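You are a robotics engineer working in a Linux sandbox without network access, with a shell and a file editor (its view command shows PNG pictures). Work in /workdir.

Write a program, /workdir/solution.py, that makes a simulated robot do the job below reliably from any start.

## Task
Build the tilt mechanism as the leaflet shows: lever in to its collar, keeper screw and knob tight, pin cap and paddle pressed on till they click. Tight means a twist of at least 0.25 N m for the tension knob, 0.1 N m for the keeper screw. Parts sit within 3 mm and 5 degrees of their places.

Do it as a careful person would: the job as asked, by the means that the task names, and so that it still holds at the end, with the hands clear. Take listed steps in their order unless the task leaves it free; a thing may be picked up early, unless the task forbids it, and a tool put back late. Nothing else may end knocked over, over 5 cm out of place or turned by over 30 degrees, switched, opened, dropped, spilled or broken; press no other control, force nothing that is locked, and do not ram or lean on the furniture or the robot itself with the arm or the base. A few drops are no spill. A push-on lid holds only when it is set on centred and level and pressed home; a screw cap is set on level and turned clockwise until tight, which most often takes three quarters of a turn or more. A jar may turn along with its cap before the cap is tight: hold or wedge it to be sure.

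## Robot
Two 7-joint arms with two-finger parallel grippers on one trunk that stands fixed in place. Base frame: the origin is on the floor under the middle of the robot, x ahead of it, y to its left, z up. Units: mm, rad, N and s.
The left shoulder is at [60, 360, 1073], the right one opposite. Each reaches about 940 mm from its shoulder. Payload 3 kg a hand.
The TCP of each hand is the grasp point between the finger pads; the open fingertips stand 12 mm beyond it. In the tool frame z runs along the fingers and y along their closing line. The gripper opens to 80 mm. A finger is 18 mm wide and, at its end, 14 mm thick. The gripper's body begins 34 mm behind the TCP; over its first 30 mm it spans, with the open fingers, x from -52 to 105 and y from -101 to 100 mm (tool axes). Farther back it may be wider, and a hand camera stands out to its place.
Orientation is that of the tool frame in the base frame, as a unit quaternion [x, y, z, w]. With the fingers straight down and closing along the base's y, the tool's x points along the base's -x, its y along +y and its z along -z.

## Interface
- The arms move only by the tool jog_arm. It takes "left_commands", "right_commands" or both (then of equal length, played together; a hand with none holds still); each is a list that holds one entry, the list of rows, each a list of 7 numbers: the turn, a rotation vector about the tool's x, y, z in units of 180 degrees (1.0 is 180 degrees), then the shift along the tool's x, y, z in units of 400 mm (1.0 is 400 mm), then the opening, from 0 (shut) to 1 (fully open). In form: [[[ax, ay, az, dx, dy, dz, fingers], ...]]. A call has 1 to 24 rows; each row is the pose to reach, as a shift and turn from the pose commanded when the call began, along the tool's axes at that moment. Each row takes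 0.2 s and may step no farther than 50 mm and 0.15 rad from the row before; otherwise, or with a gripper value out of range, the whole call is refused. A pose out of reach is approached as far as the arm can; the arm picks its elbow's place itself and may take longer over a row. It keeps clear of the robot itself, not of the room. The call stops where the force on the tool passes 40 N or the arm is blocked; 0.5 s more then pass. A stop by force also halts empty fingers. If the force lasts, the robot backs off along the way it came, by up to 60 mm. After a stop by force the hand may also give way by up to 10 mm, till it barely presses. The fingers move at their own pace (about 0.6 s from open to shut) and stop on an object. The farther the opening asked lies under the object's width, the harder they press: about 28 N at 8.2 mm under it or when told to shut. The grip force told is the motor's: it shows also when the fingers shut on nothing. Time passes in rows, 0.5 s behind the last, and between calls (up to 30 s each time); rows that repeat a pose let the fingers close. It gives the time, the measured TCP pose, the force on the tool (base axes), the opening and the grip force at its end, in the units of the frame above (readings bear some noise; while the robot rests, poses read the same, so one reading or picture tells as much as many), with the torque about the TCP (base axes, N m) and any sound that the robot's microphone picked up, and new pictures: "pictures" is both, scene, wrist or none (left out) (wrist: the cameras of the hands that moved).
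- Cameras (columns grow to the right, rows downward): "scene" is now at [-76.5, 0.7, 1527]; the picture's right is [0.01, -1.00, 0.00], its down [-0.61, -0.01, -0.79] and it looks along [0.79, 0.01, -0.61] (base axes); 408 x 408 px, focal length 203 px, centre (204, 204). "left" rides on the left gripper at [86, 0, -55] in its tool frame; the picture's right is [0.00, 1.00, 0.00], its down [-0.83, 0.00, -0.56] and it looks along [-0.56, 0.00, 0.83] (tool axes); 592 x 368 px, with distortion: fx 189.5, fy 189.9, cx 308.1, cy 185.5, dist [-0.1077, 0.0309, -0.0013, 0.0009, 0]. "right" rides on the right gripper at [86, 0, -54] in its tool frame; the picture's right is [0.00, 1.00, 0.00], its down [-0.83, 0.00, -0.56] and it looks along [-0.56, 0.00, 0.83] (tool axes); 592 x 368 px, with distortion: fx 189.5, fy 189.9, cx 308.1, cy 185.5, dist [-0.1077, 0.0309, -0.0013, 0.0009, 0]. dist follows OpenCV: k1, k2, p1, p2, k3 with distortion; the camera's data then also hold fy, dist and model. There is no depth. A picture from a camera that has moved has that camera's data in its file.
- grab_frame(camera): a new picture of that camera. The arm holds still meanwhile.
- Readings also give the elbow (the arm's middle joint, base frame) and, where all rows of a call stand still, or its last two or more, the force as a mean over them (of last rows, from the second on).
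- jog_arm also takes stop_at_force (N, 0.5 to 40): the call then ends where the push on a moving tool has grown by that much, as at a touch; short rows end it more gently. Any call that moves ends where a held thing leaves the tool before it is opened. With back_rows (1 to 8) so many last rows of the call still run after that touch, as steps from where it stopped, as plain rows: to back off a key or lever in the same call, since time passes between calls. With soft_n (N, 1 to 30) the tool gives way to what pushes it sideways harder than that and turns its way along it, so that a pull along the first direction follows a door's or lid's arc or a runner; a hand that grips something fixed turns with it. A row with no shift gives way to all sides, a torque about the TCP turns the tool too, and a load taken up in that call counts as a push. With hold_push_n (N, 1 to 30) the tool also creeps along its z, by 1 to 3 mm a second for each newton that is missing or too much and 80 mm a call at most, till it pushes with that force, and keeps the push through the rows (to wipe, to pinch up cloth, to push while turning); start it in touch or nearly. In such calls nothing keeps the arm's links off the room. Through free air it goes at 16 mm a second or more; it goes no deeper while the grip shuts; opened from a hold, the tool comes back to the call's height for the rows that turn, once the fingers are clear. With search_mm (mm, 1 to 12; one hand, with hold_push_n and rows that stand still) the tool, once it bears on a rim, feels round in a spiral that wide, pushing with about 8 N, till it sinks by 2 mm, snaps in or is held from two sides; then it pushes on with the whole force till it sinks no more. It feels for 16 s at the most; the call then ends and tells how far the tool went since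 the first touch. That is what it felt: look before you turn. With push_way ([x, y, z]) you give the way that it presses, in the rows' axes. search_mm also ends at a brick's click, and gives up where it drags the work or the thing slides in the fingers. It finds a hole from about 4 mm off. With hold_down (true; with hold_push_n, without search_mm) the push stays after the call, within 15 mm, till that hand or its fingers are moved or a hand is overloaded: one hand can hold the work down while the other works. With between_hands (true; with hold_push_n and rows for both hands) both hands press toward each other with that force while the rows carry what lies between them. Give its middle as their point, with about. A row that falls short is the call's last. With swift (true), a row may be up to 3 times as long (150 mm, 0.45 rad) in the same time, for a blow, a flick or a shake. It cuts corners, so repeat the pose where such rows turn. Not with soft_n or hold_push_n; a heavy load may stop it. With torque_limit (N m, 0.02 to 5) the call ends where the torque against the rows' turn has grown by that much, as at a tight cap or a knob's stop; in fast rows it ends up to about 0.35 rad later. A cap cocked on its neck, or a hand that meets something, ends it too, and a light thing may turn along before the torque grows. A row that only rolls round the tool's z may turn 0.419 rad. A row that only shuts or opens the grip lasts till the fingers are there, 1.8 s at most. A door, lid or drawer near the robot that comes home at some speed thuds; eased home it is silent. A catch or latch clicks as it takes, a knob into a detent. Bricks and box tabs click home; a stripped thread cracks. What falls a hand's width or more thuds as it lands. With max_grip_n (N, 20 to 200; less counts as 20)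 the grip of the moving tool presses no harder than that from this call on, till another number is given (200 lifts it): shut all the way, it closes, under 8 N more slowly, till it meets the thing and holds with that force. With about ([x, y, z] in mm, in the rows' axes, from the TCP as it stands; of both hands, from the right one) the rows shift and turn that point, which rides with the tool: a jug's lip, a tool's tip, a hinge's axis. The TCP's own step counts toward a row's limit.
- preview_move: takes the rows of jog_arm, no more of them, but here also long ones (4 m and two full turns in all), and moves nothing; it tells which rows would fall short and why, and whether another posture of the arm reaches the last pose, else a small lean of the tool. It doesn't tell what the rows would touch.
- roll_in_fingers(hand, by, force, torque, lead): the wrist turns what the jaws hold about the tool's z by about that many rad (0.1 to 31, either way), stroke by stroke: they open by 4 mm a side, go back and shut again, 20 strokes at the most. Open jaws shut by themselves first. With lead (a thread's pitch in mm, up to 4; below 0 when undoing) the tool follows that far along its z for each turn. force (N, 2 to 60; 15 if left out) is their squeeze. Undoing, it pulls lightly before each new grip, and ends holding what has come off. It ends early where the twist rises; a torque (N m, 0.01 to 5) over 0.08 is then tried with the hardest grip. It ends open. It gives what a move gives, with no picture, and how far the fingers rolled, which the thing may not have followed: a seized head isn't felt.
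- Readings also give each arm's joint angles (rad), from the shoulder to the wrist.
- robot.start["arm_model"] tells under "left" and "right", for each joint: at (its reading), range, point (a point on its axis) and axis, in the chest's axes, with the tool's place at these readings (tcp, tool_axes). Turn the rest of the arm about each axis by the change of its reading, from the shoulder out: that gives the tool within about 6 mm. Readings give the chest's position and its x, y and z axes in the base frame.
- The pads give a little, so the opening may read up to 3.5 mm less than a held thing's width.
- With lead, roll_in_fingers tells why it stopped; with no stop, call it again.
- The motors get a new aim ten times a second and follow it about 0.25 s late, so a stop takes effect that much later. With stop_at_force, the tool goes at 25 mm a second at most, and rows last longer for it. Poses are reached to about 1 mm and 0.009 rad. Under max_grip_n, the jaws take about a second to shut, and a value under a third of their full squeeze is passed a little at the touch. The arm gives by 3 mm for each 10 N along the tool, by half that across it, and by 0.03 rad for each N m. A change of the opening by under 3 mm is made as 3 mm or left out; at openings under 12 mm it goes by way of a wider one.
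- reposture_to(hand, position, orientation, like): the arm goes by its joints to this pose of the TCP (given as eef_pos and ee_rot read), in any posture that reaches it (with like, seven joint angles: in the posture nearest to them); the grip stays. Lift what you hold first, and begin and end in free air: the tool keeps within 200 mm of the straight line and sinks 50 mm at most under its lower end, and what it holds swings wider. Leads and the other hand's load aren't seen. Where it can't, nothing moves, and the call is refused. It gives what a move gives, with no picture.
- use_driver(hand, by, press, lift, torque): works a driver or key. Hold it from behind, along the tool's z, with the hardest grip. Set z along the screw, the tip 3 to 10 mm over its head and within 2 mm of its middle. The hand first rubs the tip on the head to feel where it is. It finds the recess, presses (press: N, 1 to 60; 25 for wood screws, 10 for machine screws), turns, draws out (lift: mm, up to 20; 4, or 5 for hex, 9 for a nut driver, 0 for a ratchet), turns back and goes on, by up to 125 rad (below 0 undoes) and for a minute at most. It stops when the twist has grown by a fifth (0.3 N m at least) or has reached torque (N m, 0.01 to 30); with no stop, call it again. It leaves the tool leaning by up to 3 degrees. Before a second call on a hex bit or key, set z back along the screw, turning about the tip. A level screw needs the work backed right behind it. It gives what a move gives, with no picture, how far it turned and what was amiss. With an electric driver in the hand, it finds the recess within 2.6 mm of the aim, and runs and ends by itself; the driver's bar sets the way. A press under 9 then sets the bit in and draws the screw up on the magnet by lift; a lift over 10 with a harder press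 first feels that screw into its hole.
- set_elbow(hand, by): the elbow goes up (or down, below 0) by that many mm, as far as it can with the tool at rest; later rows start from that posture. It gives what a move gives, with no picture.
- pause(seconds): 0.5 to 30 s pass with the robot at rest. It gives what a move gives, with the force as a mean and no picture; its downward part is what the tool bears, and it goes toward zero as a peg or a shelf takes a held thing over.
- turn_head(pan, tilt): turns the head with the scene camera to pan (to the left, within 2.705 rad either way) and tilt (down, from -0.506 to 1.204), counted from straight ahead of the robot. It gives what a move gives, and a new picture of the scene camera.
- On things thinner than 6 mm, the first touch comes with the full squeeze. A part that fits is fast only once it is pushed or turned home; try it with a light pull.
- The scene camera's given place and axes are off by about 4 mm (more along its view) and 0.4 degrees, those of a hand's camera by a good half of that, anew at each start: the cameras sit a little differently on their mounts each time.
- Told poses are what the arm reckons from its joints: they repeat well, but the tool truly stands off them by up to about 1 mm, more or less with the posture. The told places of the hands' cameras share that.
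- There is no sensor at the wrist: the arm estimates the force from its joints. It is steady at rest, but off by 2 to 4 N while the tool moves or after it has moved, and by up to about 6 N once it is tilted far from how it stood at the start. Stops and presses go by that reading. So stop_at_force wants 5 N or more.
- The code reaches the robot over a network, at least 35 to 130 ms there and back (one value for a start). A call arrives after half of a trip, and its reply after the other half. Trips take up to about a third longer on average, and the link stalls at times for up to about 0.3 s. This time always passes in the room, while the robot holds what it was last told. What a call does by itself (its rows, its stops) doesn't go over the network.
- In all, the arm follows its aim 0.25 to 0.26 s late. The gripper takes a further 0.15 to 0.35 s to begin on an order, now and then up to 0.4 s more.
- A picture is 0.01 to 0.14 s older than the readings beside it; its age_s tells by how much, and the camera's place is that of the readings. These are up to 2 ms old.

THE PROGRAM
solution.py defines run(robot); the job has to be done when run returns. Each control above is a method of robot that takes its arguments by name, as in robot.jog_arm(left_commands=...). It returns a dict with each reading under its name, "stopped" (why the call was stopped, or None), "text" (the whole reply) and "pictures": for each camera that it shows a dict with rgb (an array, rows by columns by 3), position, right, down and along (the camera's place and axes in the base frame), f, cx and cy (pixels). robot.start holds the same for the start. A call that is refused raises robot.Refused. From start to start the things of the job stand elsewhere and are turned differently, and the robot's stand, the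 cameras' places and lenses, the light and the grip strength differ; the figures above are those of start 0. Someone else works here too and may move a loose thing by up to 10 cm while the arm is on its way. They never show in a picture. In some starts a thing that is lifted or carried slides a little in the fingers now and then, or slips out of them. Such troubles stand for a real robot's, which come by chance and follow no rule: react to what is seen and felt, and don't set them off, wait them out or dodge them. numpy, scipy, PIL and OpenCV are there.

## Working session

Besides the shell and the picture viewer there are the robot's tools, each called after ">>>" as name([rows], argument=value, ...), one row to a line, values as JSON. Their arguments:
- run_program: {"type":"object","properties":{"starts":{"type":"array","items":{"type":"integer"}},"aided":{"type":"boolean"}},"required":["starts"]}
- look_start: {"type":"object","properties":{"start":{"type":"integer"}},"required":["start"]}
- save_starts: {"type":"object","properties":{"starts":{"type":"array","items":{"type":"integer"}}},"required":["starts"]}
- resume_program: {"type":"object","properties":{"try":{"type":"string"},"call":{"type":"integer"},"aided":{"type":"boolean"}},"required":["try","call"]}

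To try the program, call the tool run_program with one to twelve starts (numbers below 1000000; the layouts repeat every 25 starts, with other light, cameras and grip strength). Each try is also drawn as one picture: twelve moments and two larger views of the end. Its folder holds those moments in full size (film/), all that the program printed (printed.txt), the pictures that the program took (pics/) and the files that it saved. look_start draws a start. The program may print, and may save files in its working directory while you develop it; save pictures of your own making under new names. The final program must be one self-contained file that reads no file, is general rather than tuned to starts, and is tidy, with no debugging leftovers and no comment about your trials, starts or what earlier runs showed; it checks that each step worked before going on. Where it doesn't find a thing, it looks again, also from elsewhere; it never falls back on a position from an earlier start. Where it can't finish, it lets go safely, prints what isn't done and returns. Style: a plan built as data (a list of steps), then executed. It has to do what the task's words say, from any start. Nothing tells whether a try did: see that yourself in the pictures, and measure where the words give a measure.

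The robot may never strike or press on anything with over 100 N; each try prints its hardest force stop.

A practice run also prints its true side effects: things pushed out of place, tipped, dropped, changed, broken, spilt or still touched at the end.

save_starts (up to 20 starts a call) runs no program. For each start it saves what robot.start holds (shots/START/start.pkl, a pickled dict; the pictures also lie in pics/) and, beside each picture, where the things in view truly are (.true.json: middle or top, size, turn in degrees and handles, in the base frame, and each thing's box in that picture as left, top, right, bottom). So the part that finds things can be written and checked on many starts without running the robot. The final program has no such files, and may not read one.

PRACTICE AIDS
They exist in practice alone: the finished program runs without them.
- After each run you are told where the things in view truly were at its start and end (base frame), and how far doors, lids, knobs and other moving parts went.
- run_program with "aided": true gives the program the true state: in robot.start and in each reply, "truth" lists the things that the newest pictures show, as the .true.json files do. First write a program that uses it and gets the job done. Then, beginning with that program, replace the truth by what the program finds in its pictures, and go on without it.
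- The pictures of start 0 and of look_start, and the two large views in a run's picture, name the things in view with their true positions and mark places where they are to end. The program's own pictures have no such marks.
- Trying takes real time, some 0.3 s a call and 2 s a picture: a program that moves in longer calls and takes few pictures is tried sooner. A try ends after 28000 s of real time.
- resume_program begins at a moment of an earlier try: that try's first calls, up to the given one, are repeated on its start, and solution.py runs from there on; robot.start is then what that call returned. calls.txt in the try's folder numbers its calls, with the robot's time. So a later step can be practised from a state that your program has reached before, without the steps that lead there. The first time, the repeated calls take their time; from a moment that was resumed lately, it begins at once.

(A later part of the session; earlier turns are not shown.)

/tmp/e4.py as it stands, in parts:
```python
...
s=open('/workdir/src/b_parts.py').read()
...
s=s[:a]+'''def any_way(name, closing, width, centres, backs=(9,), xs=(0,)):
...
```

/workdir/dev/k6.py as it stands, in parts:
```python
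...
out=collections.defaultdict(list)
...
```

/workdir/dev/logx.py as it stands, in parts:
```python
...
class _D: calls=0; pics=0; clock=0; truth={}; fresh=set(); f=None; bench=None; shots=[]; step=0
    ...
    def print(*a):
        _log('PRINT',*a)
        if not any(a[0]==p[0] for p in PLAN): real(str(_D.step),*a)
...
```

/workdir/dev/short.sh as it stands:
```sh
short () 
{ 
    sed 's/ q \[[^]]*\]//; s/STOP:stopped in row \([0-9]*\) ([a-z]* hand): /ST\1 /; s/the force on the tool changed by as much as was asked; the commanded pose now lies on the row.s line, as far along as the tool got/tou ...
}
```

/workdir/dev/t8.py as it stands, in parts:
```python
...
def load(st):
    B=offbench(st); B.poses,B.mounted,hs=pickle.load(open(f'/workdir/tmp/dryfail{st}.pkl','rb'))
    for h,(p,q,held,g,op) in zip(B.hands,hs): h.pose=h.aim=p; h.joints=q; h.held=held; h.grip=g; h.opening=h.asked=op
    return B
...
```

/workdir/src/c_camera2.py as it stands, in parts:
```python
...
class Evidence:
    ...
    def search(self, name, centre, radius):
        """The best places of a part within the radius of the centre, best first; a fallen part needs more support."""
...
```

```bash
cd /workdir && . dev/short.sh && for r in 038_start27 038_start28 038_start31; do echo == $r; awk '/==== STEP 13/{f=1} f' runs/$r/log.txt | grep -E "STEP|TIP|TROUBLE|use_|SEAT|INSERTED|LOAD|MOUNT|drive_screw$|take_aim" | grep -v LOOK | short 260 | head -70; done
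```

```text
== 038_start27
 402  970.3 ==== STEP 13 set_screw screw cpu 53
 426 1022.6   LOAD screw moved [-0.7, -0.3, 0.0] err[-0.7, -0.1, 1.2] tilt 3
 428 1027.0   INSERTED screw True in seat frame [0.0, 0.1, 8.7]
 436 1051.1   SEATED screw True [436] true-in-plate [-74.2, -45.6, 61.0] want [-75.3, -45.5, 54.3]
 436 1051.1   SEAT screw True true-in-plate [-74.2, -45.6, 61.0] want [-75.3, -45.5, 54.3]
 438 1052.3   SEATED keeper True [438] true-in-plate [-58.1, -44.8, 59.0] want [-59.2, -45.5, 57.8]
 438 1052.3   SEAT keeper True true-in-plate [-58.1, -44.8, 59.0] want [-59.2, -45.5, 57.8]
 438 1052.3 ==== STEP 14 drive_screw cpu 58
 452 1074.1   LOAD screwdriver moved [0.2, -1.2, 1.0] err[0.3, 0.8, -3.7] tilt 34
 466 1107.5   TIP [-1.2, -1.8, 178.6] op 29.0
 468 1112.2 l {left: 1} p [616.2, 120.3, 1022.5] z [-0.0, 0.0, -1.0] F [0.0, -0.8, 2.5] op 29.0   drive_screw
 473 1151.6 l use_ {hand: left, by: 60, press: 10, lift: 4, torque: 0.3} p [606.4, 127.4, 984.4] z [-0.0, -0.02, -1.0] F [0.7, 1.6, -0.5] op 29.0 STOP:the bit has found no recess ['turned: 2.094', 'stopped: the bit has found no recess'] drive_screw>work
 475 1155.7 l {left: 10} p [606.5, 127.3, 1014.2] z [-0.0, -0.02, -1.0] F [1.3, 0.2, -1.6] op 29.0   drive_screw
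 475 1155.7 TROUBLE the keeper screw is not down and tight (the bit has found no recess) drive_screw
 475 1155.7 ==== STEP -1 resume cpu 60
 480 1168.0   SEATED keeper True [480] true-in-plate [-58.9, -45.9, 59.0] want [-59.2, -45.5, 57.8]
 480 1168.0   SEAT keeper True true-in-plate [-58.9, -45.9, 59.0] want [-59.2, -45.5, 57.8]
 482 1169.1   SEATED screw True [482] true-in-plate [-74.2, -45.6, 61.0] want [-75.3, -45.5, 54.3]
 482 1169.1   SEAT screw True true-in-plate [-74.2, -45.6, 61.0] want [-75.3, -45.5, 54.3]
 482 1169.1 ==== STEP 14 drive_screw cpu 61
 487 1180.9   TIP [9.5, -2.0, 178.3] op 29.0
 494 1191.3   TIP [9.0, -1.8, 178.4] op 29.0
 501 1201.7   TIP [7.8, -1.5, 178.4] op 29.0
 503 1205.6 l {left: 1} p [624.1, 117.3, 1022.3] z [0.0, -0.0, -1.0] F [0.7, -0.8, 0.8] op 29.0   drive_screw
 508 1250.0 l use_ {hand: left, by: 60, press: 10, lift: 4, torque: 0.3} p [618.2, 111.4, 994.0] z [0.03, 0.02, -1.0] F [0.6, -0.8, 7.1] op 29.0 STOP:the bit has found no recess ['turned: 0.0', 'stopped: the bit has found no recess'] drive_screw>work
 510 1254.0 l {left: 10} p [619.0, 112.4, 1023.2] z [0.03, 0.03, -1.0] F [3.7, -0.7, -3.1] op 29.0   drive_screw
 510 1254.0 TROUBLE the keeper screw is not down and tight (the bit has found no recess) drive_screw
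 510 1254.0 ==== STEP -1 resume cpu 61
 513 1262.3   SEATED keeper True [513] true-in-plate [-58.7, -44.7, 59.0] want [-59.2, -45.5, 57.8]
 513 1262.3   SEAT keeper True true-in-plate [-58.7, -44.7, 59.0] want [-59.2, -45.5, 57.8]
 515 1263.5   SEATED screw True [515] true-in-plate [-75.0, -44.3, 61.0] want [-75.3, -45.5, 54.3]
 515 1263.5   SEAT screw True true-in-plate [-75.0, -44.3, 61.0] want [-75.3, -45.5, 54.3]
 515 1263.5 ==== STEP 14 drive_screw cpu 62
 520 1274.7   TIP [9.5, -0.5, 185.2] op 28.8
 527 1284.9   TIP [5.8, 0.2, 184.9] op 28.8
 529 1289.6 l {left: 1} p [623.2, 117.3, 1028.9] z [-0.01, -0.01, -1.0] F [-0.3, 0.8, 0.4] op 28.6   drive_screw
 535 1296.8 l {left: 10} p [622.4, 118.5, 1038.4] z [-0.01, -0.0, -1.0] F [1.9, -0.5, -1.4] op 19.5   drive_screw
 535 1296.8 TROUBLE the keeper screw is not down and tight (the screwdriver has slid in the fingers) drive_screw
 535 1296.8 ==== STEP -1 resume cpu 63
 547 1335.5   SEATED keeper True [547] true-in-plate [-57.9, -45.8, 59.0] want [-59.2, -45.5, 57.8]
 547 1335.5   SEAT keeper True true-in-plate [-57.9, -45.8, 59.0] want [-59.2, -45.5, 57.8]
 549 1336.7   SEATED screw True [549] true-in-plate [-74.2, -45.6, 61.0] want [-75.3, -45.5, 54.3]
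 549 1336.7   SEAT screw True true-in-plate [-74.2, -45.6, 61.0] want [-75.3, -45.5, 54.3]
 549 1336.7 ==== STEP 14 drive_screw cpu 64
 566 1373.3   LOAD screwdriver moved [0.0, -0.7, 0.8] err[3.6, -2.0, 3.2] tilt 91
 579 1398.8   LOAD screwdriver moved [-0.2, 0.2, 0.0] err[2.2, -3.3, 2.5] tilt 92
 606 1447.9   TIP [-5.8, 3.0, 179.5] op 31.5
 613 1457.8   TIP [-3.8, 3.0, 179.9] op 31.5
 615 1462.8 l {left: 1} p [612.4, 117.0, 1023.4] z [0.0, -0.0, -1.0] F [1.7, 1.6, -0.1] op 31.5   drive_screw
 620 1526.5 l use_ {hand: left, by: 60, press: 10, lift: 4, torque: 0.3} p [615.0, 118.4, 998.5] z [-0.03, -0.01, -1.0] F [0.5, 1.3, 7.7] op 31.3 STOP:the bit has found no recess ['turned: 0.0', 'stopped: the bit has found no recess'] drive_screw>work
 622 1530.6 l {left: 10} p [613.7, 119.2, 1028.6] z [-0.02, -0.01, -1.0] F [1.1, -0.1, -1.3] op 31.3   drive_screw
 622 1530.6 TROUBLE the keeper screw is not down and tight (the bit has found no recess) drive_screw
 622 1530.6 ==== STEP -1 resume cpu 67
 626 1540.7   SEATED keeper True [626] true-in-plate [-57.9, -45.8, 59.0] want [-59.2, -45.5, 57.8]
 626 1540.7   SEAT keeper True true-in-plate [-57.9, -45.8, 59.0] want [-59.2, -45.5, 57.8]
 628 1541.8   SEATED screw True [628] true-in-plate [-74.2, -45.6, 60.0] want [-75.3, -45.5, 54.3]
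 628 1541.8   SEAT screw True true-in-plate [-74.2, -45.6, 60.0] want [-75.3, -45.5, 54.3]
 628 1541.8 ==== STEP 14 drive_screw cpu 68
 633 1553.4   TIP [-0.8, -0.2, 183.5] op 31.3
 635 1558.1 l {left: 1} p [616.2, 119.2, 1026.9] z [0.0, 0.0, -1.0] F [2.1, -0.2, -0.4] op 31.3   drive_screw
 640 1616.5 l use_ {hand: left, by: 60, press: 10, lift: 4, torque: 0.3} p [616.5, 109.6, 993.8] z [0.03, -0.01, -1.0] F [2.2, 1.0, 0.1] op 31.3  ['turned: 6.336'] drive_screw>work
 641 1648.1 l use_ {hand: left, by: 60, press: 10, lift: 4, torque: 0.3} p [612.4, 108.5, 985.0] z [-0.03, -0.02, -1.0] F [1.5, 0.6, -0.7] op 31.3 STOP:the bit has slid off the head ['turned: 6.37', 'stopped: the bit has slid off the head'] drive_screw>work
 643 1653.2 l {left: 10} p [612.6, 108.6, 1005.0] z [-0.03, -0.02, -1.0] F [1.6, 0.4, -0.8] op 31.3   drive_screw
 643 1653.2 TROUBLE the keeper screw is not down and tight (the bit has slid off the head) drive_screw
 643 1653.2 ==== STEP -1 recover cpu 69
 643 1653.2 ==== STEP 15 return_driver cpu 69
 646 1656.7   LOAD screwdriver moved [-0.3, 1.1, 0.9] err[3.3, 1.5, 0.8] tilt 91
 658 1682.3   LOAD screwdriver moved [-0.0, 0.1, 0.1] err[2.1, -0.7, 5.4] tilt 100
 666 1696.6 ==== STEP 18 withdraw cpu 70
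== 038_start28
 381  887.5 ==== STEP 13 set_screw screw cpu 58
 403  936.7   LOAD screw moved [-0.5, 0.2, 0.0] err[-0.4, 1.5, -0.6] tilt 5
 405  941.7   INSERTED screw True in seat frame [0.3, -0.7, 6.9]
 411  955.5   SEATED screw True [411] true-in-plate [-74.8, -45.1, 61.0] want [-75.3, -45.5, 54.3]
 411  955.5   SEAT screw True true-in-plate [-74.8, -45.1, 61.0] want [-75.3, -45.5, 54.3]
 415  968.5   SEATED keeper True [415] true-in-plate [-58.5, -45.0, 59.0] want [-59.2, -45.5, 57.8]
 415  968.5   SEAT keeper True true-in-plate [-58.5, -45.0, 59.0] want [-59.2, -45.5, 57.8]
 415  968.5 ==== STEP 14 drive_screw cpu 63
 429  991.2   LOAD screwdriver moved [-0.2, -1.2, 1.2] err[1.3, 5.3, -1.7] tilt 33
 443 1021.4   TIP [3.2, 1.0, 181.9] op 29.0
 445 1026.1 l {left: 1} p [613.6, 28.0, 1025.7] z [-0.0, -0.0, -1.0] F [-0.8, -1.9, -1.1] op 29.0   drive_screw
 450 1069.4 l use_ {hand: left, by: 60, press: 10, lift: 4, torque: 0.3} p [608.4, 28.6, 997.7] z [0.02, -0.02, -1.0] F [0.1, -4.0, 5.6] op 29.0 STOP:the bit has found no recess ['turned: 0.0', 'stopped: the bit has found no recess'] drive_screw>work
 452 1073.5 l {left: 10} p [608.2, 29.5, 1027.6] z [0.02, -0.01, -1.0] F [-1.8, -3.4, -1.5] op 29.0   drive_screw
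 452 1073.5 TROUBLE the keeper screw is not down and tight (the bit has found no recess) drive_screw
 452 1073.5 ==== STEP -1 resume cpu 65
 456 1082.6   SEATED keeper True [456] true-in-plate [-58.3, -46.0, 59.0] want [-59.2, -45.5, 57.8]
 456 1082.6   SEAT keeper True true-in-plate [-58.3, -46.0, 59.0] want [-59.2, -45.5, 57.8]
 458 1084.1   SEATED screw True [458] true-in-plate [-74.8, -45.1, 61.0] want [-75.3, -45.5, 54.3]
 458 1084.1   SEAT screw True true-in-plate [-74.8, -45.1, 61.0] want [-75.3, -45.5, 54.3]
 458 1084.1 ==== STEP 14 drive_screw cpu 66
 463 1095.4   TIP [6.0, -0.5, 184.0] op 28.7
 465 1100.2 l {left: 1} p [616.8, 27.8, 1027.1] z [0.0, 0.0, -1.0] F [0.6, -2.0, -1.2] op 28.7   drive_screw
 470 1151.2 l use_ {hand: left, by: 60, press: 10, lift: 4, torque: 0.3} p [612.6, 26.5, 999.4] z [0.01, -0.02, -1.0] F [-3.7, -3.5, 5.0] op 29.0 STOP:the bit has found no recess ['turned: 0.0', 'stopped: the bit has found no recess'] drive_screw>work
 472 1155.2 l {left: 10} p [612.7, 26.9, 1029.3] z [0.01, -0.01, -1.0] F [-1.5, -3.6, -3.9] op 29.0   drive_screw
 472 1155.2 TROUBLE the keeper screw is not down and tight (the bit has found no recess) drive_screw
 472 1155.2 ==== STEP -1 resume cpu 67
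 475 1162.9   SEATED keeper True [475] true-in-plate [-58.5, -45.0, 59.0] want [-59.2, -45.5, 57.8]
 475 1162.9   SEAT keeper True true-in-plate [-58.5, -45.0, 59.0] want [-59.2, -45.5, 57.8]
 477 1164.4   SEATED screw True [477] true-in-plate [-74.8, -45.1, 60.0] want [-75.3, -45.5, 54.3]
 477 1164.4   SEAT screw True true-in-plate [-74.8, -45.1, 60.0] want [-75.3, -45.5, 54.3]
 477 1164.4 ==== STEP 14 drive_screw cpu 67
 482 1175.8   TIP [2.5, -1.8, 184.1] op 29.0
 484 1180.5 l {left: 1} p [615.5, 30.3, 1027.5] z [0.0, 0.0, -1.0] F [-0.2, -0.5, -3.7] op 29.0   drive_screw
 489 1230.5 l use_ {hand: left, by: 60, press: 10, lift: 4, torque: 0.3} p [607.9, 30.6, 1000.1] z [-0.02, 0.01, -1.0] F [1.2, -2.8, -1.9] op 29.0  ['turned: 11.414'] drive_screw>work
 490 1284.8 l use_ {hand: left, by: 60, press: 10, lift: 4, torque: 0.3} p [607.4, 28.1, 1002.7] z [-0.02, 0.02, -1.0] F [-2.5, -2.4, -3.1] op 28.7  ['turned: 5.603'] drive_screw>work
 491 1327.8 l use_ {hand: left, by: 60, press: 10, lift: 4, torque: 0.3} p [605.1, 24.0, 998.3] z [-0.04, 0.02, -1.0] F [-1.1, -2.7, -2.7] op 28.7 STOP:the bit has found no recess ['turned: 1.414', 'stopped: the bit has found no recess'] drive_screw>work
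 493 1332.5 l {left: 10} p [606.1, 25.7, 1022.6] z [-0.04, 0.01, -1.0] F [-0.4, -2.5, -4.3] op 28.7   drive_screw
 493 1332.5 TROUBLE the keeper screw is not down and tight (the bit has found no recess) drive_screw
 493 1332.5 ==== STEP -1 resume cpu 68
 497 1345.4   SEATED keeper True [497] true-in-plate [-58.5, -45.0, 59.0] want [-59.2, -45.5, 57.8]
 497 1345.4   SEAT keeper True true-in-plate [-58.5, -45.0, 59.0] want [-59.2, -45.5, 57.8]
 499 1346.9   SEATED screw True [499] true-in-plate [-74.8, -45.1, 57.0] want [-75.3, -45.5, 54.3]
 499 1346.9   SEAT screw True true-in-plate [-74.8, -45.1, 57.0] want [-75.3, -45.5, 54.3]
 499 1346.9 ==== STEP 14 drive_screw cpu 69
 504 1358.5   TIP [4.2, -1.5, 186.0] op 28.7
 506 1363.2 l {left: 1} p [614.5, 30.4, 1028.9] z [0.01, -0.0, -1.0] F [-2.4, -2.3, -1.5] op 28.7   drive_screw
 511 1425.3 l use_ {hand: left, by: 60, press: 10, lift: 4, torque: 0.3} p [606.3, 35.2, 1001.2] z [-0.04, 0.04, -1.0] F [-1.4, -1.8, -1.3] op 28.7  ['turned: 9.634'] drive_screw>work
 512 1474.9 l use_ {hand: left, by: 60, press: 10, lift: 4, torque: 0.3} p [600.9, 23.0, 999.2] z [-0.05, 0.03, -1.0] F [0.2, -2.3, -3.6] op 28.7  ['turned: 11.659'] drive_screw>work
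 513 1496.9 l use_ {hand: left, by: 60, press: 10, lift: 4, torque: 0.3} p [597.9, 20.7, 990.1] z [-0.01, -0.06, -1.0] F [-1.5, -1.4, -1.6] op 28.7 STOP:the bit has slid off the head ['turned: 3.194', 'stopped: the bit has slid off the head'] drive_screw>work
 515 1502.0 l {left: 10} p [598.2, 21.1, 1009.8] z [-0.01, -0.06, -1.0] F [1.0, 0.2, -4.3] op 28.7   drive_screw
 515 1502.0 TROUBLE the keeper screw is not down and tight (the bit has slid off the head) drive_screw
 515 1502.0 ==== STEP -1 resume cpu 70
 519 1511.7   SEATED keeper True [519] true-in-plate [-58.7, -44.0, 59.0] want [-59.2, -45.5, 57.8]
 519 1511.7   SEAT keeper True true-in-plate [-58.7, -44.0, 59.0] want [-59.2, -45.5, 57.8]
 521 1513.3   SEATED screw True [521] true-in-plate [-74.8, -45.1, 56.0] want [-75.3, -45.5, 54.3]
 521 1513.3   SEAT screw True true-in-plate [-74.8, -45.1, 56.0] want [-75.3, -45.5, 54.3]
 521 1513.3 ==== STEP 14 drive_screw cpu 71
 526 1524.2   TIP [6.2, -2.5, 189.2] op 28.3
 533 1534.2   TIP [2.0, -1.5, 189.3] op 28.7
 535 1539.0 l {left: 1} p [615.2, 29.1, 1033.3] z [-0.0, -0.0, -1.0] F [-2.1, -1.2, -1.4] op 28.7   drive_screw
 540 1577.8 l use_ {hand: left, by: 60, press: 10, lift: 4, torque: 0.3} p [599.6, 30.6, 993.9] z [-0.04, -0.04, -1.0] F [-1.0, -2.3, -2.7] op 28.3 STOP:the bit has slid off the head ['turned: 0.908', 'stopped: the bit has slid off the head'] drive_screw>work
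 542 1582.9 l {left: 10} p [599.7, 30.9, 1014.9] z [-0.04, -0.04, -1.0] F [-0.5, -0.5, -3.6] op 28.7   drive_screw
 542 1582.9 TROUBLE the keeper screw is not down and tight (the bit has slid off the head) drive_screw
 542 1582.9 ==== STEP -1 recover cpu 72
 542 1582.9 ==== STEP 15 return_driver cpu 72
 545 1588.9   LOAD screwdriver moved [-0.2, 0.1, 0.8] err[3.2, 3.5, -6.1] tilt 31
 557 1615.2   LOAD screwdriver moved [0.1, -0.2, 0.9] err[5.2, 1.9, -4.9] tilt 2
 565 1630.3 ==== STEP 18 withdraw cpu 73
== 038_start31
 363  874.5 ==== STEP 13 set_screw screw cpu 56
 384  917.2   LOAD screw moved [0.0, 0.0, 0.0] err[-0.2, 0.3, -0.3] tilt 65
 409  977.4   LOAD screw moved [-0.0, 0.2, 0.0] err[-2.4, 1.2, -0.6] tilt 12
 419  999.1   INSERTED screw True in seat frame [0.1, 1.0, 5.9]
 425 1012.3   SEATED screw True [425] true-in-plate [-74.4, -44.6, 61.0] want [-75.3, -45.5, 54.3]
 425 1012.3   SEAT screw True true-in-plate [-74.4, -44.6, 61.0] want [-75.3, -45.5, 54.3]
 427 1013.9   SEATED keeper True [427] true-in-plate [-59.1, -44.9, 59.0] want [-59.2, -45.5, 57.8]
 427 1013.9   SEAT keeper True true-in-plate [-59.1, -44.9, 59.0] want [-59.2, -45.5, 57.8]
 427 1013.9 ==== STEP 14 drive_screw cpu 63
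 441 1037.9   LOAD screwdriver moved [0.6, -1.3, 1.0] err[-1.0, 2.6, -2.4] tilt 33
 455 1072.0   TIP [0.2, 0.8, 180.5] op 28.8
 457 1076.9 l {left: 1} p [606.5, 73.0, 1023.6] z [-0.0, -0.0, -1.0] F [-0.6, -0.5, -0.9] op 28.8   drive_screw
 462 1139.4 l use_ {hand: left, by: 60, press: 10, lift: 4, torque: 0.3} p [604.7, 72.7, 996.1] z [0.0, -0.01, -1.0] F [-1.2, 0.3, 5.7] op 28.8 STOP:the bit has found no recess ['turned: 0.0', 'stopped: the bit has found no recess'] drive_screw>work
 464 1143.6 l {left: 10} p [604.6, 73.4, 1026.5] z [0.01, -0.01, -1.0] F [0.0, 0.2, -2.3] op 28.8   drive_screw
 464 1143.6 TROUBLE the keeper screw is not down and tight (the bit has found no recess) drive_screw
 464 1143.6 ==== STEP -1 resume cpu 65
 468 1153.9   SEATED keeper True [468] true-in-plate [-58.1, -44.8, 59.0] want [-59.2, -45.5, 57.8]
 468 1153.9   SEAT keeper True true-in-plate [-58.1, -44.8, 59.0] want [-59.2, -45.5, 57.8]
 470 1155.5   SEATED screw True [470] true-in-plate [-74.4, -44.6, 61.0] want [-75.3, -45.5, 54.3]
 470 1155.5   SEAT screw True true-in-plate [-74.4, -44.6, 61.0] want [-75.3, -45.5, 54.3]
 470 1155.5 ==== STEP 14 drive_screw cpu 66
 475 1167.5   TIP [2.2, 1.0, 180.3] op 28.8
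 477 1172.4 l {left: 1} p [606.7, 72.1, 1023.5] z [0.0, 0.0, -1.0] F [0.2, 0.9, -0.1] op 28.8   drive_screw
 482 1225.2 l use_ {hand: left, by: 60, press: 10, lift: 4, torque: 0.3} p [604.2, 72.9, 996.9] z [-0.03, 0.01, -1.0] F [-0.7, 0.9, -2.1] op 28.8  ['turned: 11.484'] drive_screw>work
 483 1285.8 l use_ {hand: left, by: 60, press: 10, lift: 4, torque: 0.3} p [603.8, 72.8, 995.8] z [-0.02, 0.03, -1.0] F [-1.2, 0.5, -2.0] op 28.8  ['turned: 11.903'] drive_screw>work
 484 1337.3 l use_ {hand: left, by: 60, press: 10, lift: 4, torque: 0.3} p [605.4, 71.2, 988.2] z [-0.03, -0.04, -1.0] F [0.0, -0.8, 1.7] op 28.8 STOP:the twist has grown ['turned: 14.067', 'stopped: the twist has grown'] drive_screw>work
 486 1341.4 l {left: 10} p [606.1, 71.3, 1017.8] z [-0.03, -0.04, -1.0] F [0.0, 0.5, -2.1] op 28.8   drive_screw
 486 1341.4 ==== STEP 15 return_driver cpu 67
 489 1347.5   LOAD screwdriver moved [-0.1, -2.0, 1.4] err[1.5, 1.5, -3.8] tilt 33
 501 1374.4   LOAD screwdriver moved [-0.1, 0.8, -0.2] err[-0.3, -0.2, -1.8] tilt 3
 509 1389.7 ==== STEP 16 press_on paddle cpu 68
 511 1392.9   SEATED lever True [511] true-in-plate [-45.9, -68.0, 50.0] want [-46.2, -69.0, 52.0]
 511 1392.9   SEAT lever True true-in-plate [-45.9, -68.0, 50.0] want [-46.2, -69.0, 52.0]
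 531 1431.0   LOAD paddle moved [-0.0, 0.0, -0.4] err[-0.4, 0.3, 0.4] tilt 92
 535 1438.7   INSERTED paddle True in seat frame [-0.2, 0.1, -0.6]
 538 1443.3   SEATED paddle True [538] true-in-plate [-44.5, -196.7, 46.0] want [-46.2, -195.8, 52.0]
 556 1482.4   SEATED paddle True [556] true-in-plate [-45.8, -194.9, 48.0] want [-46.2, -195.8, 52.0]
 556 1482.4   SEAT paddle True true-in-plate [-45.8, -194.9, 48.0] want [-46.2, -195.8, 52.0]
 556 1482.4 ==== STEP 17 mount gas lift cpu 71
 573 1511.1   LOAD gas lift moved [-0.5, 0.2, -0.7] err[-1.5, 1.2, -1.3] tilt 0
 575 1517.1   INSERTED gas lift True in seat frame [-0.3, 0.0, -1.1]
 583 1533.6   SEATED gas lift True [583] true-in-plate [-19.4, 0.6, 172.0] want [-20.7, 0.0, 172.0]
 583 1533.6   SEAT gas lift True true-in-plate [-19.4, 0.6, 172.0] want [-20.7, 0.0, 172.0]
 583 1533.6 ==== STEP 18 withdraw cpu 74
```

```bash
cd /workdir && for r in runs/02[5-9]_* runs/03[0-38]_*; do [ -f $r/log.txt ] || continue; n=$(grep -c "l use_" $r/log.txt); [ $n = 0 ] && continue; python3 - $r <<'EOF'
import sys,re
r=sys.argv[1]; out=[]
for l in open(r+'/log.txt'):
    if ' TIP ' in l: out.append('T'+(l.split('TIP ')[1].strip().replace(', ',',').replace(' op ','o')))
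    if 'l use_' in l:
        t=re.search(r"turned: ([\d.]+)",l); s=re.search(r"STOP:(.*?) \[",l)
        out.append('%.0f%s'%(float(t[1]) if t else -1, '' if not s else {'the twist has grown':'OK','the bit has found no recess':'NR','the bit has slid off the head':'SO'}.get(s[1],s[1])))
print(r[5:].replace('start',''),' '.join(out)[:230])
EOF
done
```

```text
028_1 0NR 0SO 0SO 0SO 0SO
030_0 18 16 3OK
030_1 7 16 13NR
030_10 7NR 12 15 6OK
030_11 16 16 6OK
030_2 4NR 2the bit has left its recess 1the bit has left its recess 1the bit has left its recess 1the bit has left its recess
030_3 1OK
030_5 4 0NR 3the bit has left its recess 1the bit has left its recess 1the bit has left its recess 5NR
030_6 4NR 1the bit has left its recess 1the bit has left its recess 1the bit has left its recess 1the bit has left its recess
030_7 11 12 11 5OK
030_8 2NR 1the bit has left its recess 1the bit has left its recess 1the bit has left its recess 1the bit has left its recess
030_9 4 0NR 10 14 9OK
031_0 T[-0.5,6.5,179.3]o29.0 T[3.0,5.0,179.2]o29.0 T[4.8,5.0,179.3]o29.0 T[1.2,5.0,179.3]o29.0 3 12 13 7OK
031_1 T[-1.8,5.5,178.5]o30.4 T[3.0,7.2,178.6]o29.2 T[6.2,7.2,178.5]o29.1 T[3.8,5.5,179.0]o28.9 7 16 14OK
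031_6 T[-2.2,6.2,180.3]o30.7 T[13.2,5.5,179.2]o29.3 T[7.2,-0.8,179.2]o29.0 T[7.5,-0.5,178.7]o29.0 8 19 9OK
031_7 T[-4.5,4.8,176.9]o29.1 T[14.0,-0.5,176.0]o29.1 T[11.8,0.0,176.2]o29.1 T[7.2,-0.2,176.4]o29.1 10 14 16 1OK
031_9 T[-2.2,5.8,176.0]o30.7 T[-2.8,1.5,175.4]o29.1 T[6.8,2.5,175.3]o29.0 T[9.8,1.5,175.1]o29.0 6 10 16 3OK
032_13 T[-4.0,2.0,183.3]o28.8 0NR
032_16 T[1.8,0.5,181.1]o28.7 14 9 12 5OK
032_17 T[1.0,2.2,181.0]o29.0 17 16 6OK
032_18 T[-0.2,6.0,180.6]o29.0 2NR T[-5.0,-0.2,180.0]o28.8
032_19 T[2.8,0.5,181.3]o28.9 6 13 16 1OK
032_2 T[1.0,-0.8,179.3]o29.0 9 8 16 5OK
032_4 T[0.8,-0.2,179.6]o29.1 0NR T[5.2,-0.5,179.7]o29.1 T[5.5,-0.2,179.6]o29.1 T[5.5,-0.5,179.6]o29.1 T[5.8,-0.2,179.4]o29.1
032_5 T[-2.2,2.0,180.7]o28.8 11 12 12 4OK
033_11 T[-1.2,-1.8,180.8]o28.6 T[0.2,-0.5,179.2]o28.9 13 16 10OK
033_14 T[-1.8,1.0,179.5]o29.1 TNoneo29.4 T[0.5,4.5,180.9]o28.9 T[0.8,4.5,180.8]o28.9 T[1.0,4.2,181.0]o28.9 0NR T[4.0,3.5,180.7]o28.9 T[4.2,3.5,180.8]o28.9 T[4.2,3.2,180.7]o28.9 12 11 14OK
033_18 T[-2.0,-1.0,182.2]o29.0 T[-1.0,6.2,178.1]o31.5 T[0.5,4.5,178.1]o31.5 T[0.8,4.5,178.3]o31.5 17 3 11 7OK
038_25 T[1.0,1.2,177.7]o29.2 11 9 16 1OK
038_26 T[-0.2,1.5,180.3]o29.0 11 13 12 1OK
038_27 T[-1.2,-1.8,178.6]o29.0 2NR T[9.5,-2.0,178.3]o29.0 T[9.0,-1.8,178.4]o29.0 T[7.8,-1.5,178.4]o29.0 0NR T[9.5,-0.5,185.2]o28.8 T[5.8,0.2,184.9]o28.8 T[-5.8,3.0,179.5]o31.5 T[-3.8,3.0,179.9]o31.5 0NR T[-0.8,-0.2,183.5]o31.3 6 6SO
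038_28 T[3.2,1.0,181.9]o29.0 0NR T[6.0,-0.5,184.0]o28.7 0NR T[2.5,-1.8,184.1]o29.0 11 6 1NR T[4.2,-1.5,186.0]o28.7 10 12 3SO T[6.2,-2.5,189.2]o28.3 T[2.0,-1.5,189.3]o28.7 1SO
038_30 T[0.0,1.0,180.2]o28.9 18 15 7OK
038_31 T[0.2,0.8,180.5]o28.8 0NR T[2.2,1.0,180.3]o28.8 11 12 14OK
038_32 T[-7.8,2.2,199.6]o28.7 T[0.0,2.0,179.5]o28.7 17 16 6OK
038_33 T[-1.2,1.2,178.9]o29.1 6 12 16 3OK
038_34 T[0.2,0.5,183.3]o28.6 8 18 15OK
038_35 T[-3.5,1.8,180.4]o28.9 18 17 4OK
038_36 T[3.8,-0.5,182.3]o28.8 17 16 6OK
```

```bash
cd /workdir && cat dev/ls.py; tail -3 runs/038_start28/calls.txt | cut -c1-300; python3 - <<'EOF'
import pickle,glob
d=pickle.load(open(sorted(glob.glob('runs/038_start28/shots/044*.pkl'))[-1],'rb'))
print(sorted(glob.glob('runs/038_start28/shots/044*.pkl')))
for n in ('screwdriver','screw','plate','keeper'): print(d['truth'][n])
EOF
. dev/short.sh; awk '$1>=436 && $1<=452' runs/038_start28/log.txt | short 230
```

```text
"""exec(open('dev/ls.py').read()): L(run,call) -> Shot with .truth .state ; bench_at(run,call)"""
exec(open('/workdir/dev/base.py').read())
from PIL import Image
class FH:
    shapes={}; shape=Hand.shape
def L(run,call):
    d=pickle.load(open(f'/workdir/runs/{run}/shots/{call:04d}.pkl','rb'))
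    hs=d['state']['hands'][d['hand']=='right']; h=FH(); h.name=d['hand']
    for k,v in hs.items(): setattr(h,k,v)
    pic=dict(d['pic']); pic['rgb']=cv2.imdecode(pic['rgb'],1)
    s=Shot(pic,h); s.truth,s.fresh,s.state,s.no=d['truth'],d['fresh'],d['state'],call
    return s
def calls(run): return [int(f[-8:-4]) for f in sorted(glob.glob(f'/workdir/runs/{run}/shots/*.pkl'))]
def bench_at(run,call=None,step=None):
    class Rb: start=pickle.load(open(f'/workdir/runs/{run}/start.pkl','rb'))
    B=Bench(Rb); s=L(run,call).state if call else pickle.load(open(f'/workdir/runs/{run}/state{step:02d}.pkl','rb'))
    B.poses,B.mounted,B.missing,B.homes=s["poses"],s["mounted"],s.get("missing",{}),s.get("homes",{})
    for h,d in zip(B.hands,s['hands']):
        for k in('mount','wood','held','barred','aim','asked','lens','pose','joints','opening'): setattr(h,k,d[k])
        h.grip=d['grip'] and Grip(**d['grip'])
    return B
def TC(s,n): return np.array(s.truth[n]['centre'],float)
exec(open('/workdir/dev/offshot.py').read().split('def overlay')[1].join(['def overlay','']))
_bench_at=bench_at
def bench_at(*a,**k):
    B=_bench_at(*a,**k)
    for n,p in B.poses.items(): B.poses[n]=rigid(p[:3,:3],p[:3,3])
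    for n,p in B.mounted.items(): B.mounted[n]=rigid(p[:3,:3],p[:3,3])
    return B
565 1630.4 s grab_frame
566 1634.0 s jog_arm
567 1636.1 s reposture_to
['runs/038_start28/shots/0443.pkl', 'runs/038_start28/shots/0446.pkl', 'runs/038_start28/shots/0448.pkl']
{'name': 'cross screwdriver', 'centre': [609.0, 26.0, 931.0], 'size': [204.0, 34.0, 31.0], 'yaw': -142.0, 'tilt': 87, 'foot_top_z': [828.0, 1034.0], 'handles': [[612.0, 29.0, 988.0]]}
{'name': 'keeper screw', 'centre': [611.0, 30.0, 810.0], 'size': [11.0, 11.0, 16.0], 'yaw': -15.0, 'tilt': 0, 'foot_top_z': [802.0, 818.0]}
{'name': 'mechanism plate', 'centre': [693.0, 60.0, 790.0], 'size': [176.0, 250.0, 82.0], 'yaw': -101.0, 'tilt': 0, 'foot_top_z': [749.0, 831.0]}
{'name': 'lever keeper', 'centre': [627.0, 26.0, 808.0], 'size': [15.0, 52.0, 40.0], 'yaw': -101.0, 'tilt': 4, 'foot_top_z': [786.0, 830.0]}
 436 1005.0 r {right: 9, saf: 12} p [680.6, -54.1, 1040.3] z [0.0, 0.81, -0.59] F [-3.9, 1.4, -1.7] op 46.2   drive_screw>take_driver>hand_over>let_go>feel
 437 1006.3 r {right: 4} p [680.2, -94.2, 1070.1] z [0.0, 0.81, -0.59] F [-1.6, 1.7, -1.0] op 46.2   drive_screw>take_driver>hand_over
 438 1010.5 r {right: 18} p [469.1, -419.6, 1039.6] z [-0.0, -0.0, -1.0] F [0.0, -0.5, 0.3] op 46.2   drive_screw>take_driver>hand_over>park>follow
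 439 1013.1 r repo {hand: right, position: [470.0, -420.0, 1040.0], like: [-0.1464707795208762, -0.36709547347750504, 0.0011173488599155255, 2.542388607610104, 0.0004888106661976845, 0.9662546149110308, -0.1457125262753035], orien
 440 1016.3 l {left: 12} p [737.4, 233.4, 954.1] z [0.0, -0.0, -1.0] F [0.5, -2.5, 0.1] op 29.0   drive_screw>take_driver>true_up>approach>travel>follow
 441 1019.8 l {left: 24, saf: 5} p [737.0, 232.9, 930.9] z [0.01, -0.0, -1.0] F [0.7, -3.0, -0.3] op 29.0 ST15 touch  drive_screw>take_driver>true_up>sight_tip>feel
 442 1021.4 l {left: 5} p [736.6, 232.9, 975.6] z [0.01, -0.0, -1.0] F [1.2, -1.2, -3.6] op 29.0   drive_screw>take_driver>true_up>sight_tip
 443 1021.4 l LOOK drive_screw>take_driver>true_up>sight_tip
 443 1021.4   TIP [3.2, 1.0, 181.9] op 29.0
 444 1025.3 l {left: 15} p [611.8, 30.3, 1025.2] z [0.01, -0.01, -1.0] F [-1.0, -3.4, -1.5] op 29.0   drive_screw>approach>travel>follow
 445 1026.1 l {left: 1} p [613.6, 28.0, 1025.7] z [-0.0, -0.0, -1.0] F [-0.8, -1.9, -1.1] op 29.0   drive_screw
 446 1026.1 l LOOK drive_screw>take_aim
 446 1026.1   FIT fit_plate plate shots [446] sup 0.61 n 592 moved [-2.0, -1.5, -2.3] turned [-0.0, -0.0, -0.4] err[-0.8, -0.7, -2.3] dyaw -0.4 tilt 0
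 447 1027.7 l {left: 5, saf: 6} p [611.7, 28.3, 1010.8] z [-0.0, -0.0, -1.0] F [-0.5, -1.4, -0.5] op 29.0   drive_screw>feel
 448 1027.7 l LOOK drive_screw>take_aim
 448 1027.7   FIT fit_plate plate shots [448] sup 0.59 n 571 moved [-0.1, 0.4, -1.9] turned [-0.0, -0.0, -0.0] err[-0.9, -0.3, -1.8] dyaw -0.4 tilt 0
 449 1029.0 l {left: 3, saf: 6} p [611.6, 28.1, 1004.9] z [-0.0, -0.0, -1.0] F [-0.3, -1.1, -1.1] op 29.0   drive_screw>feel
 450 1069.4 l use_ {hand: left, by: 60, press: 10, lift: 4, torque: 0.3} p [608.4, 28.6, 997.7] z [0.02, -0.02, -1.0] F [0.1, -4.0, 5.6] op 29.0 STOP:the bit has found no recess ['turned: 0.0', 'stopped: the bit has found no reces
 451 1071.0 l {left: 10, saf: 5} p [609.2, 29.1, 998.2] z [0.02, -0.02, -1.0] F [0.4, -3.5, 2.0] op 29.0 ST5 touch  drive_screw>feel
 452 1073.5 l {left: 10} p [608.2, 29.5, 1027.6] z [0.02, -0.01, -1.0] F [-1.8, -3.4, -1.5] op 29.0   drive_screw
 452 1073.5 TROUBLE the keeper screw is not down and tight (the bit has found no recess) drive_screw
 452 1073.5 PRINT   trouble: the keeper screw is not down and tight (the bit has found no recess)
 452 1073.5 PRINT tighten the keeper screw
 452 1073.5 ==== STEP -1 resume cpu 65
```

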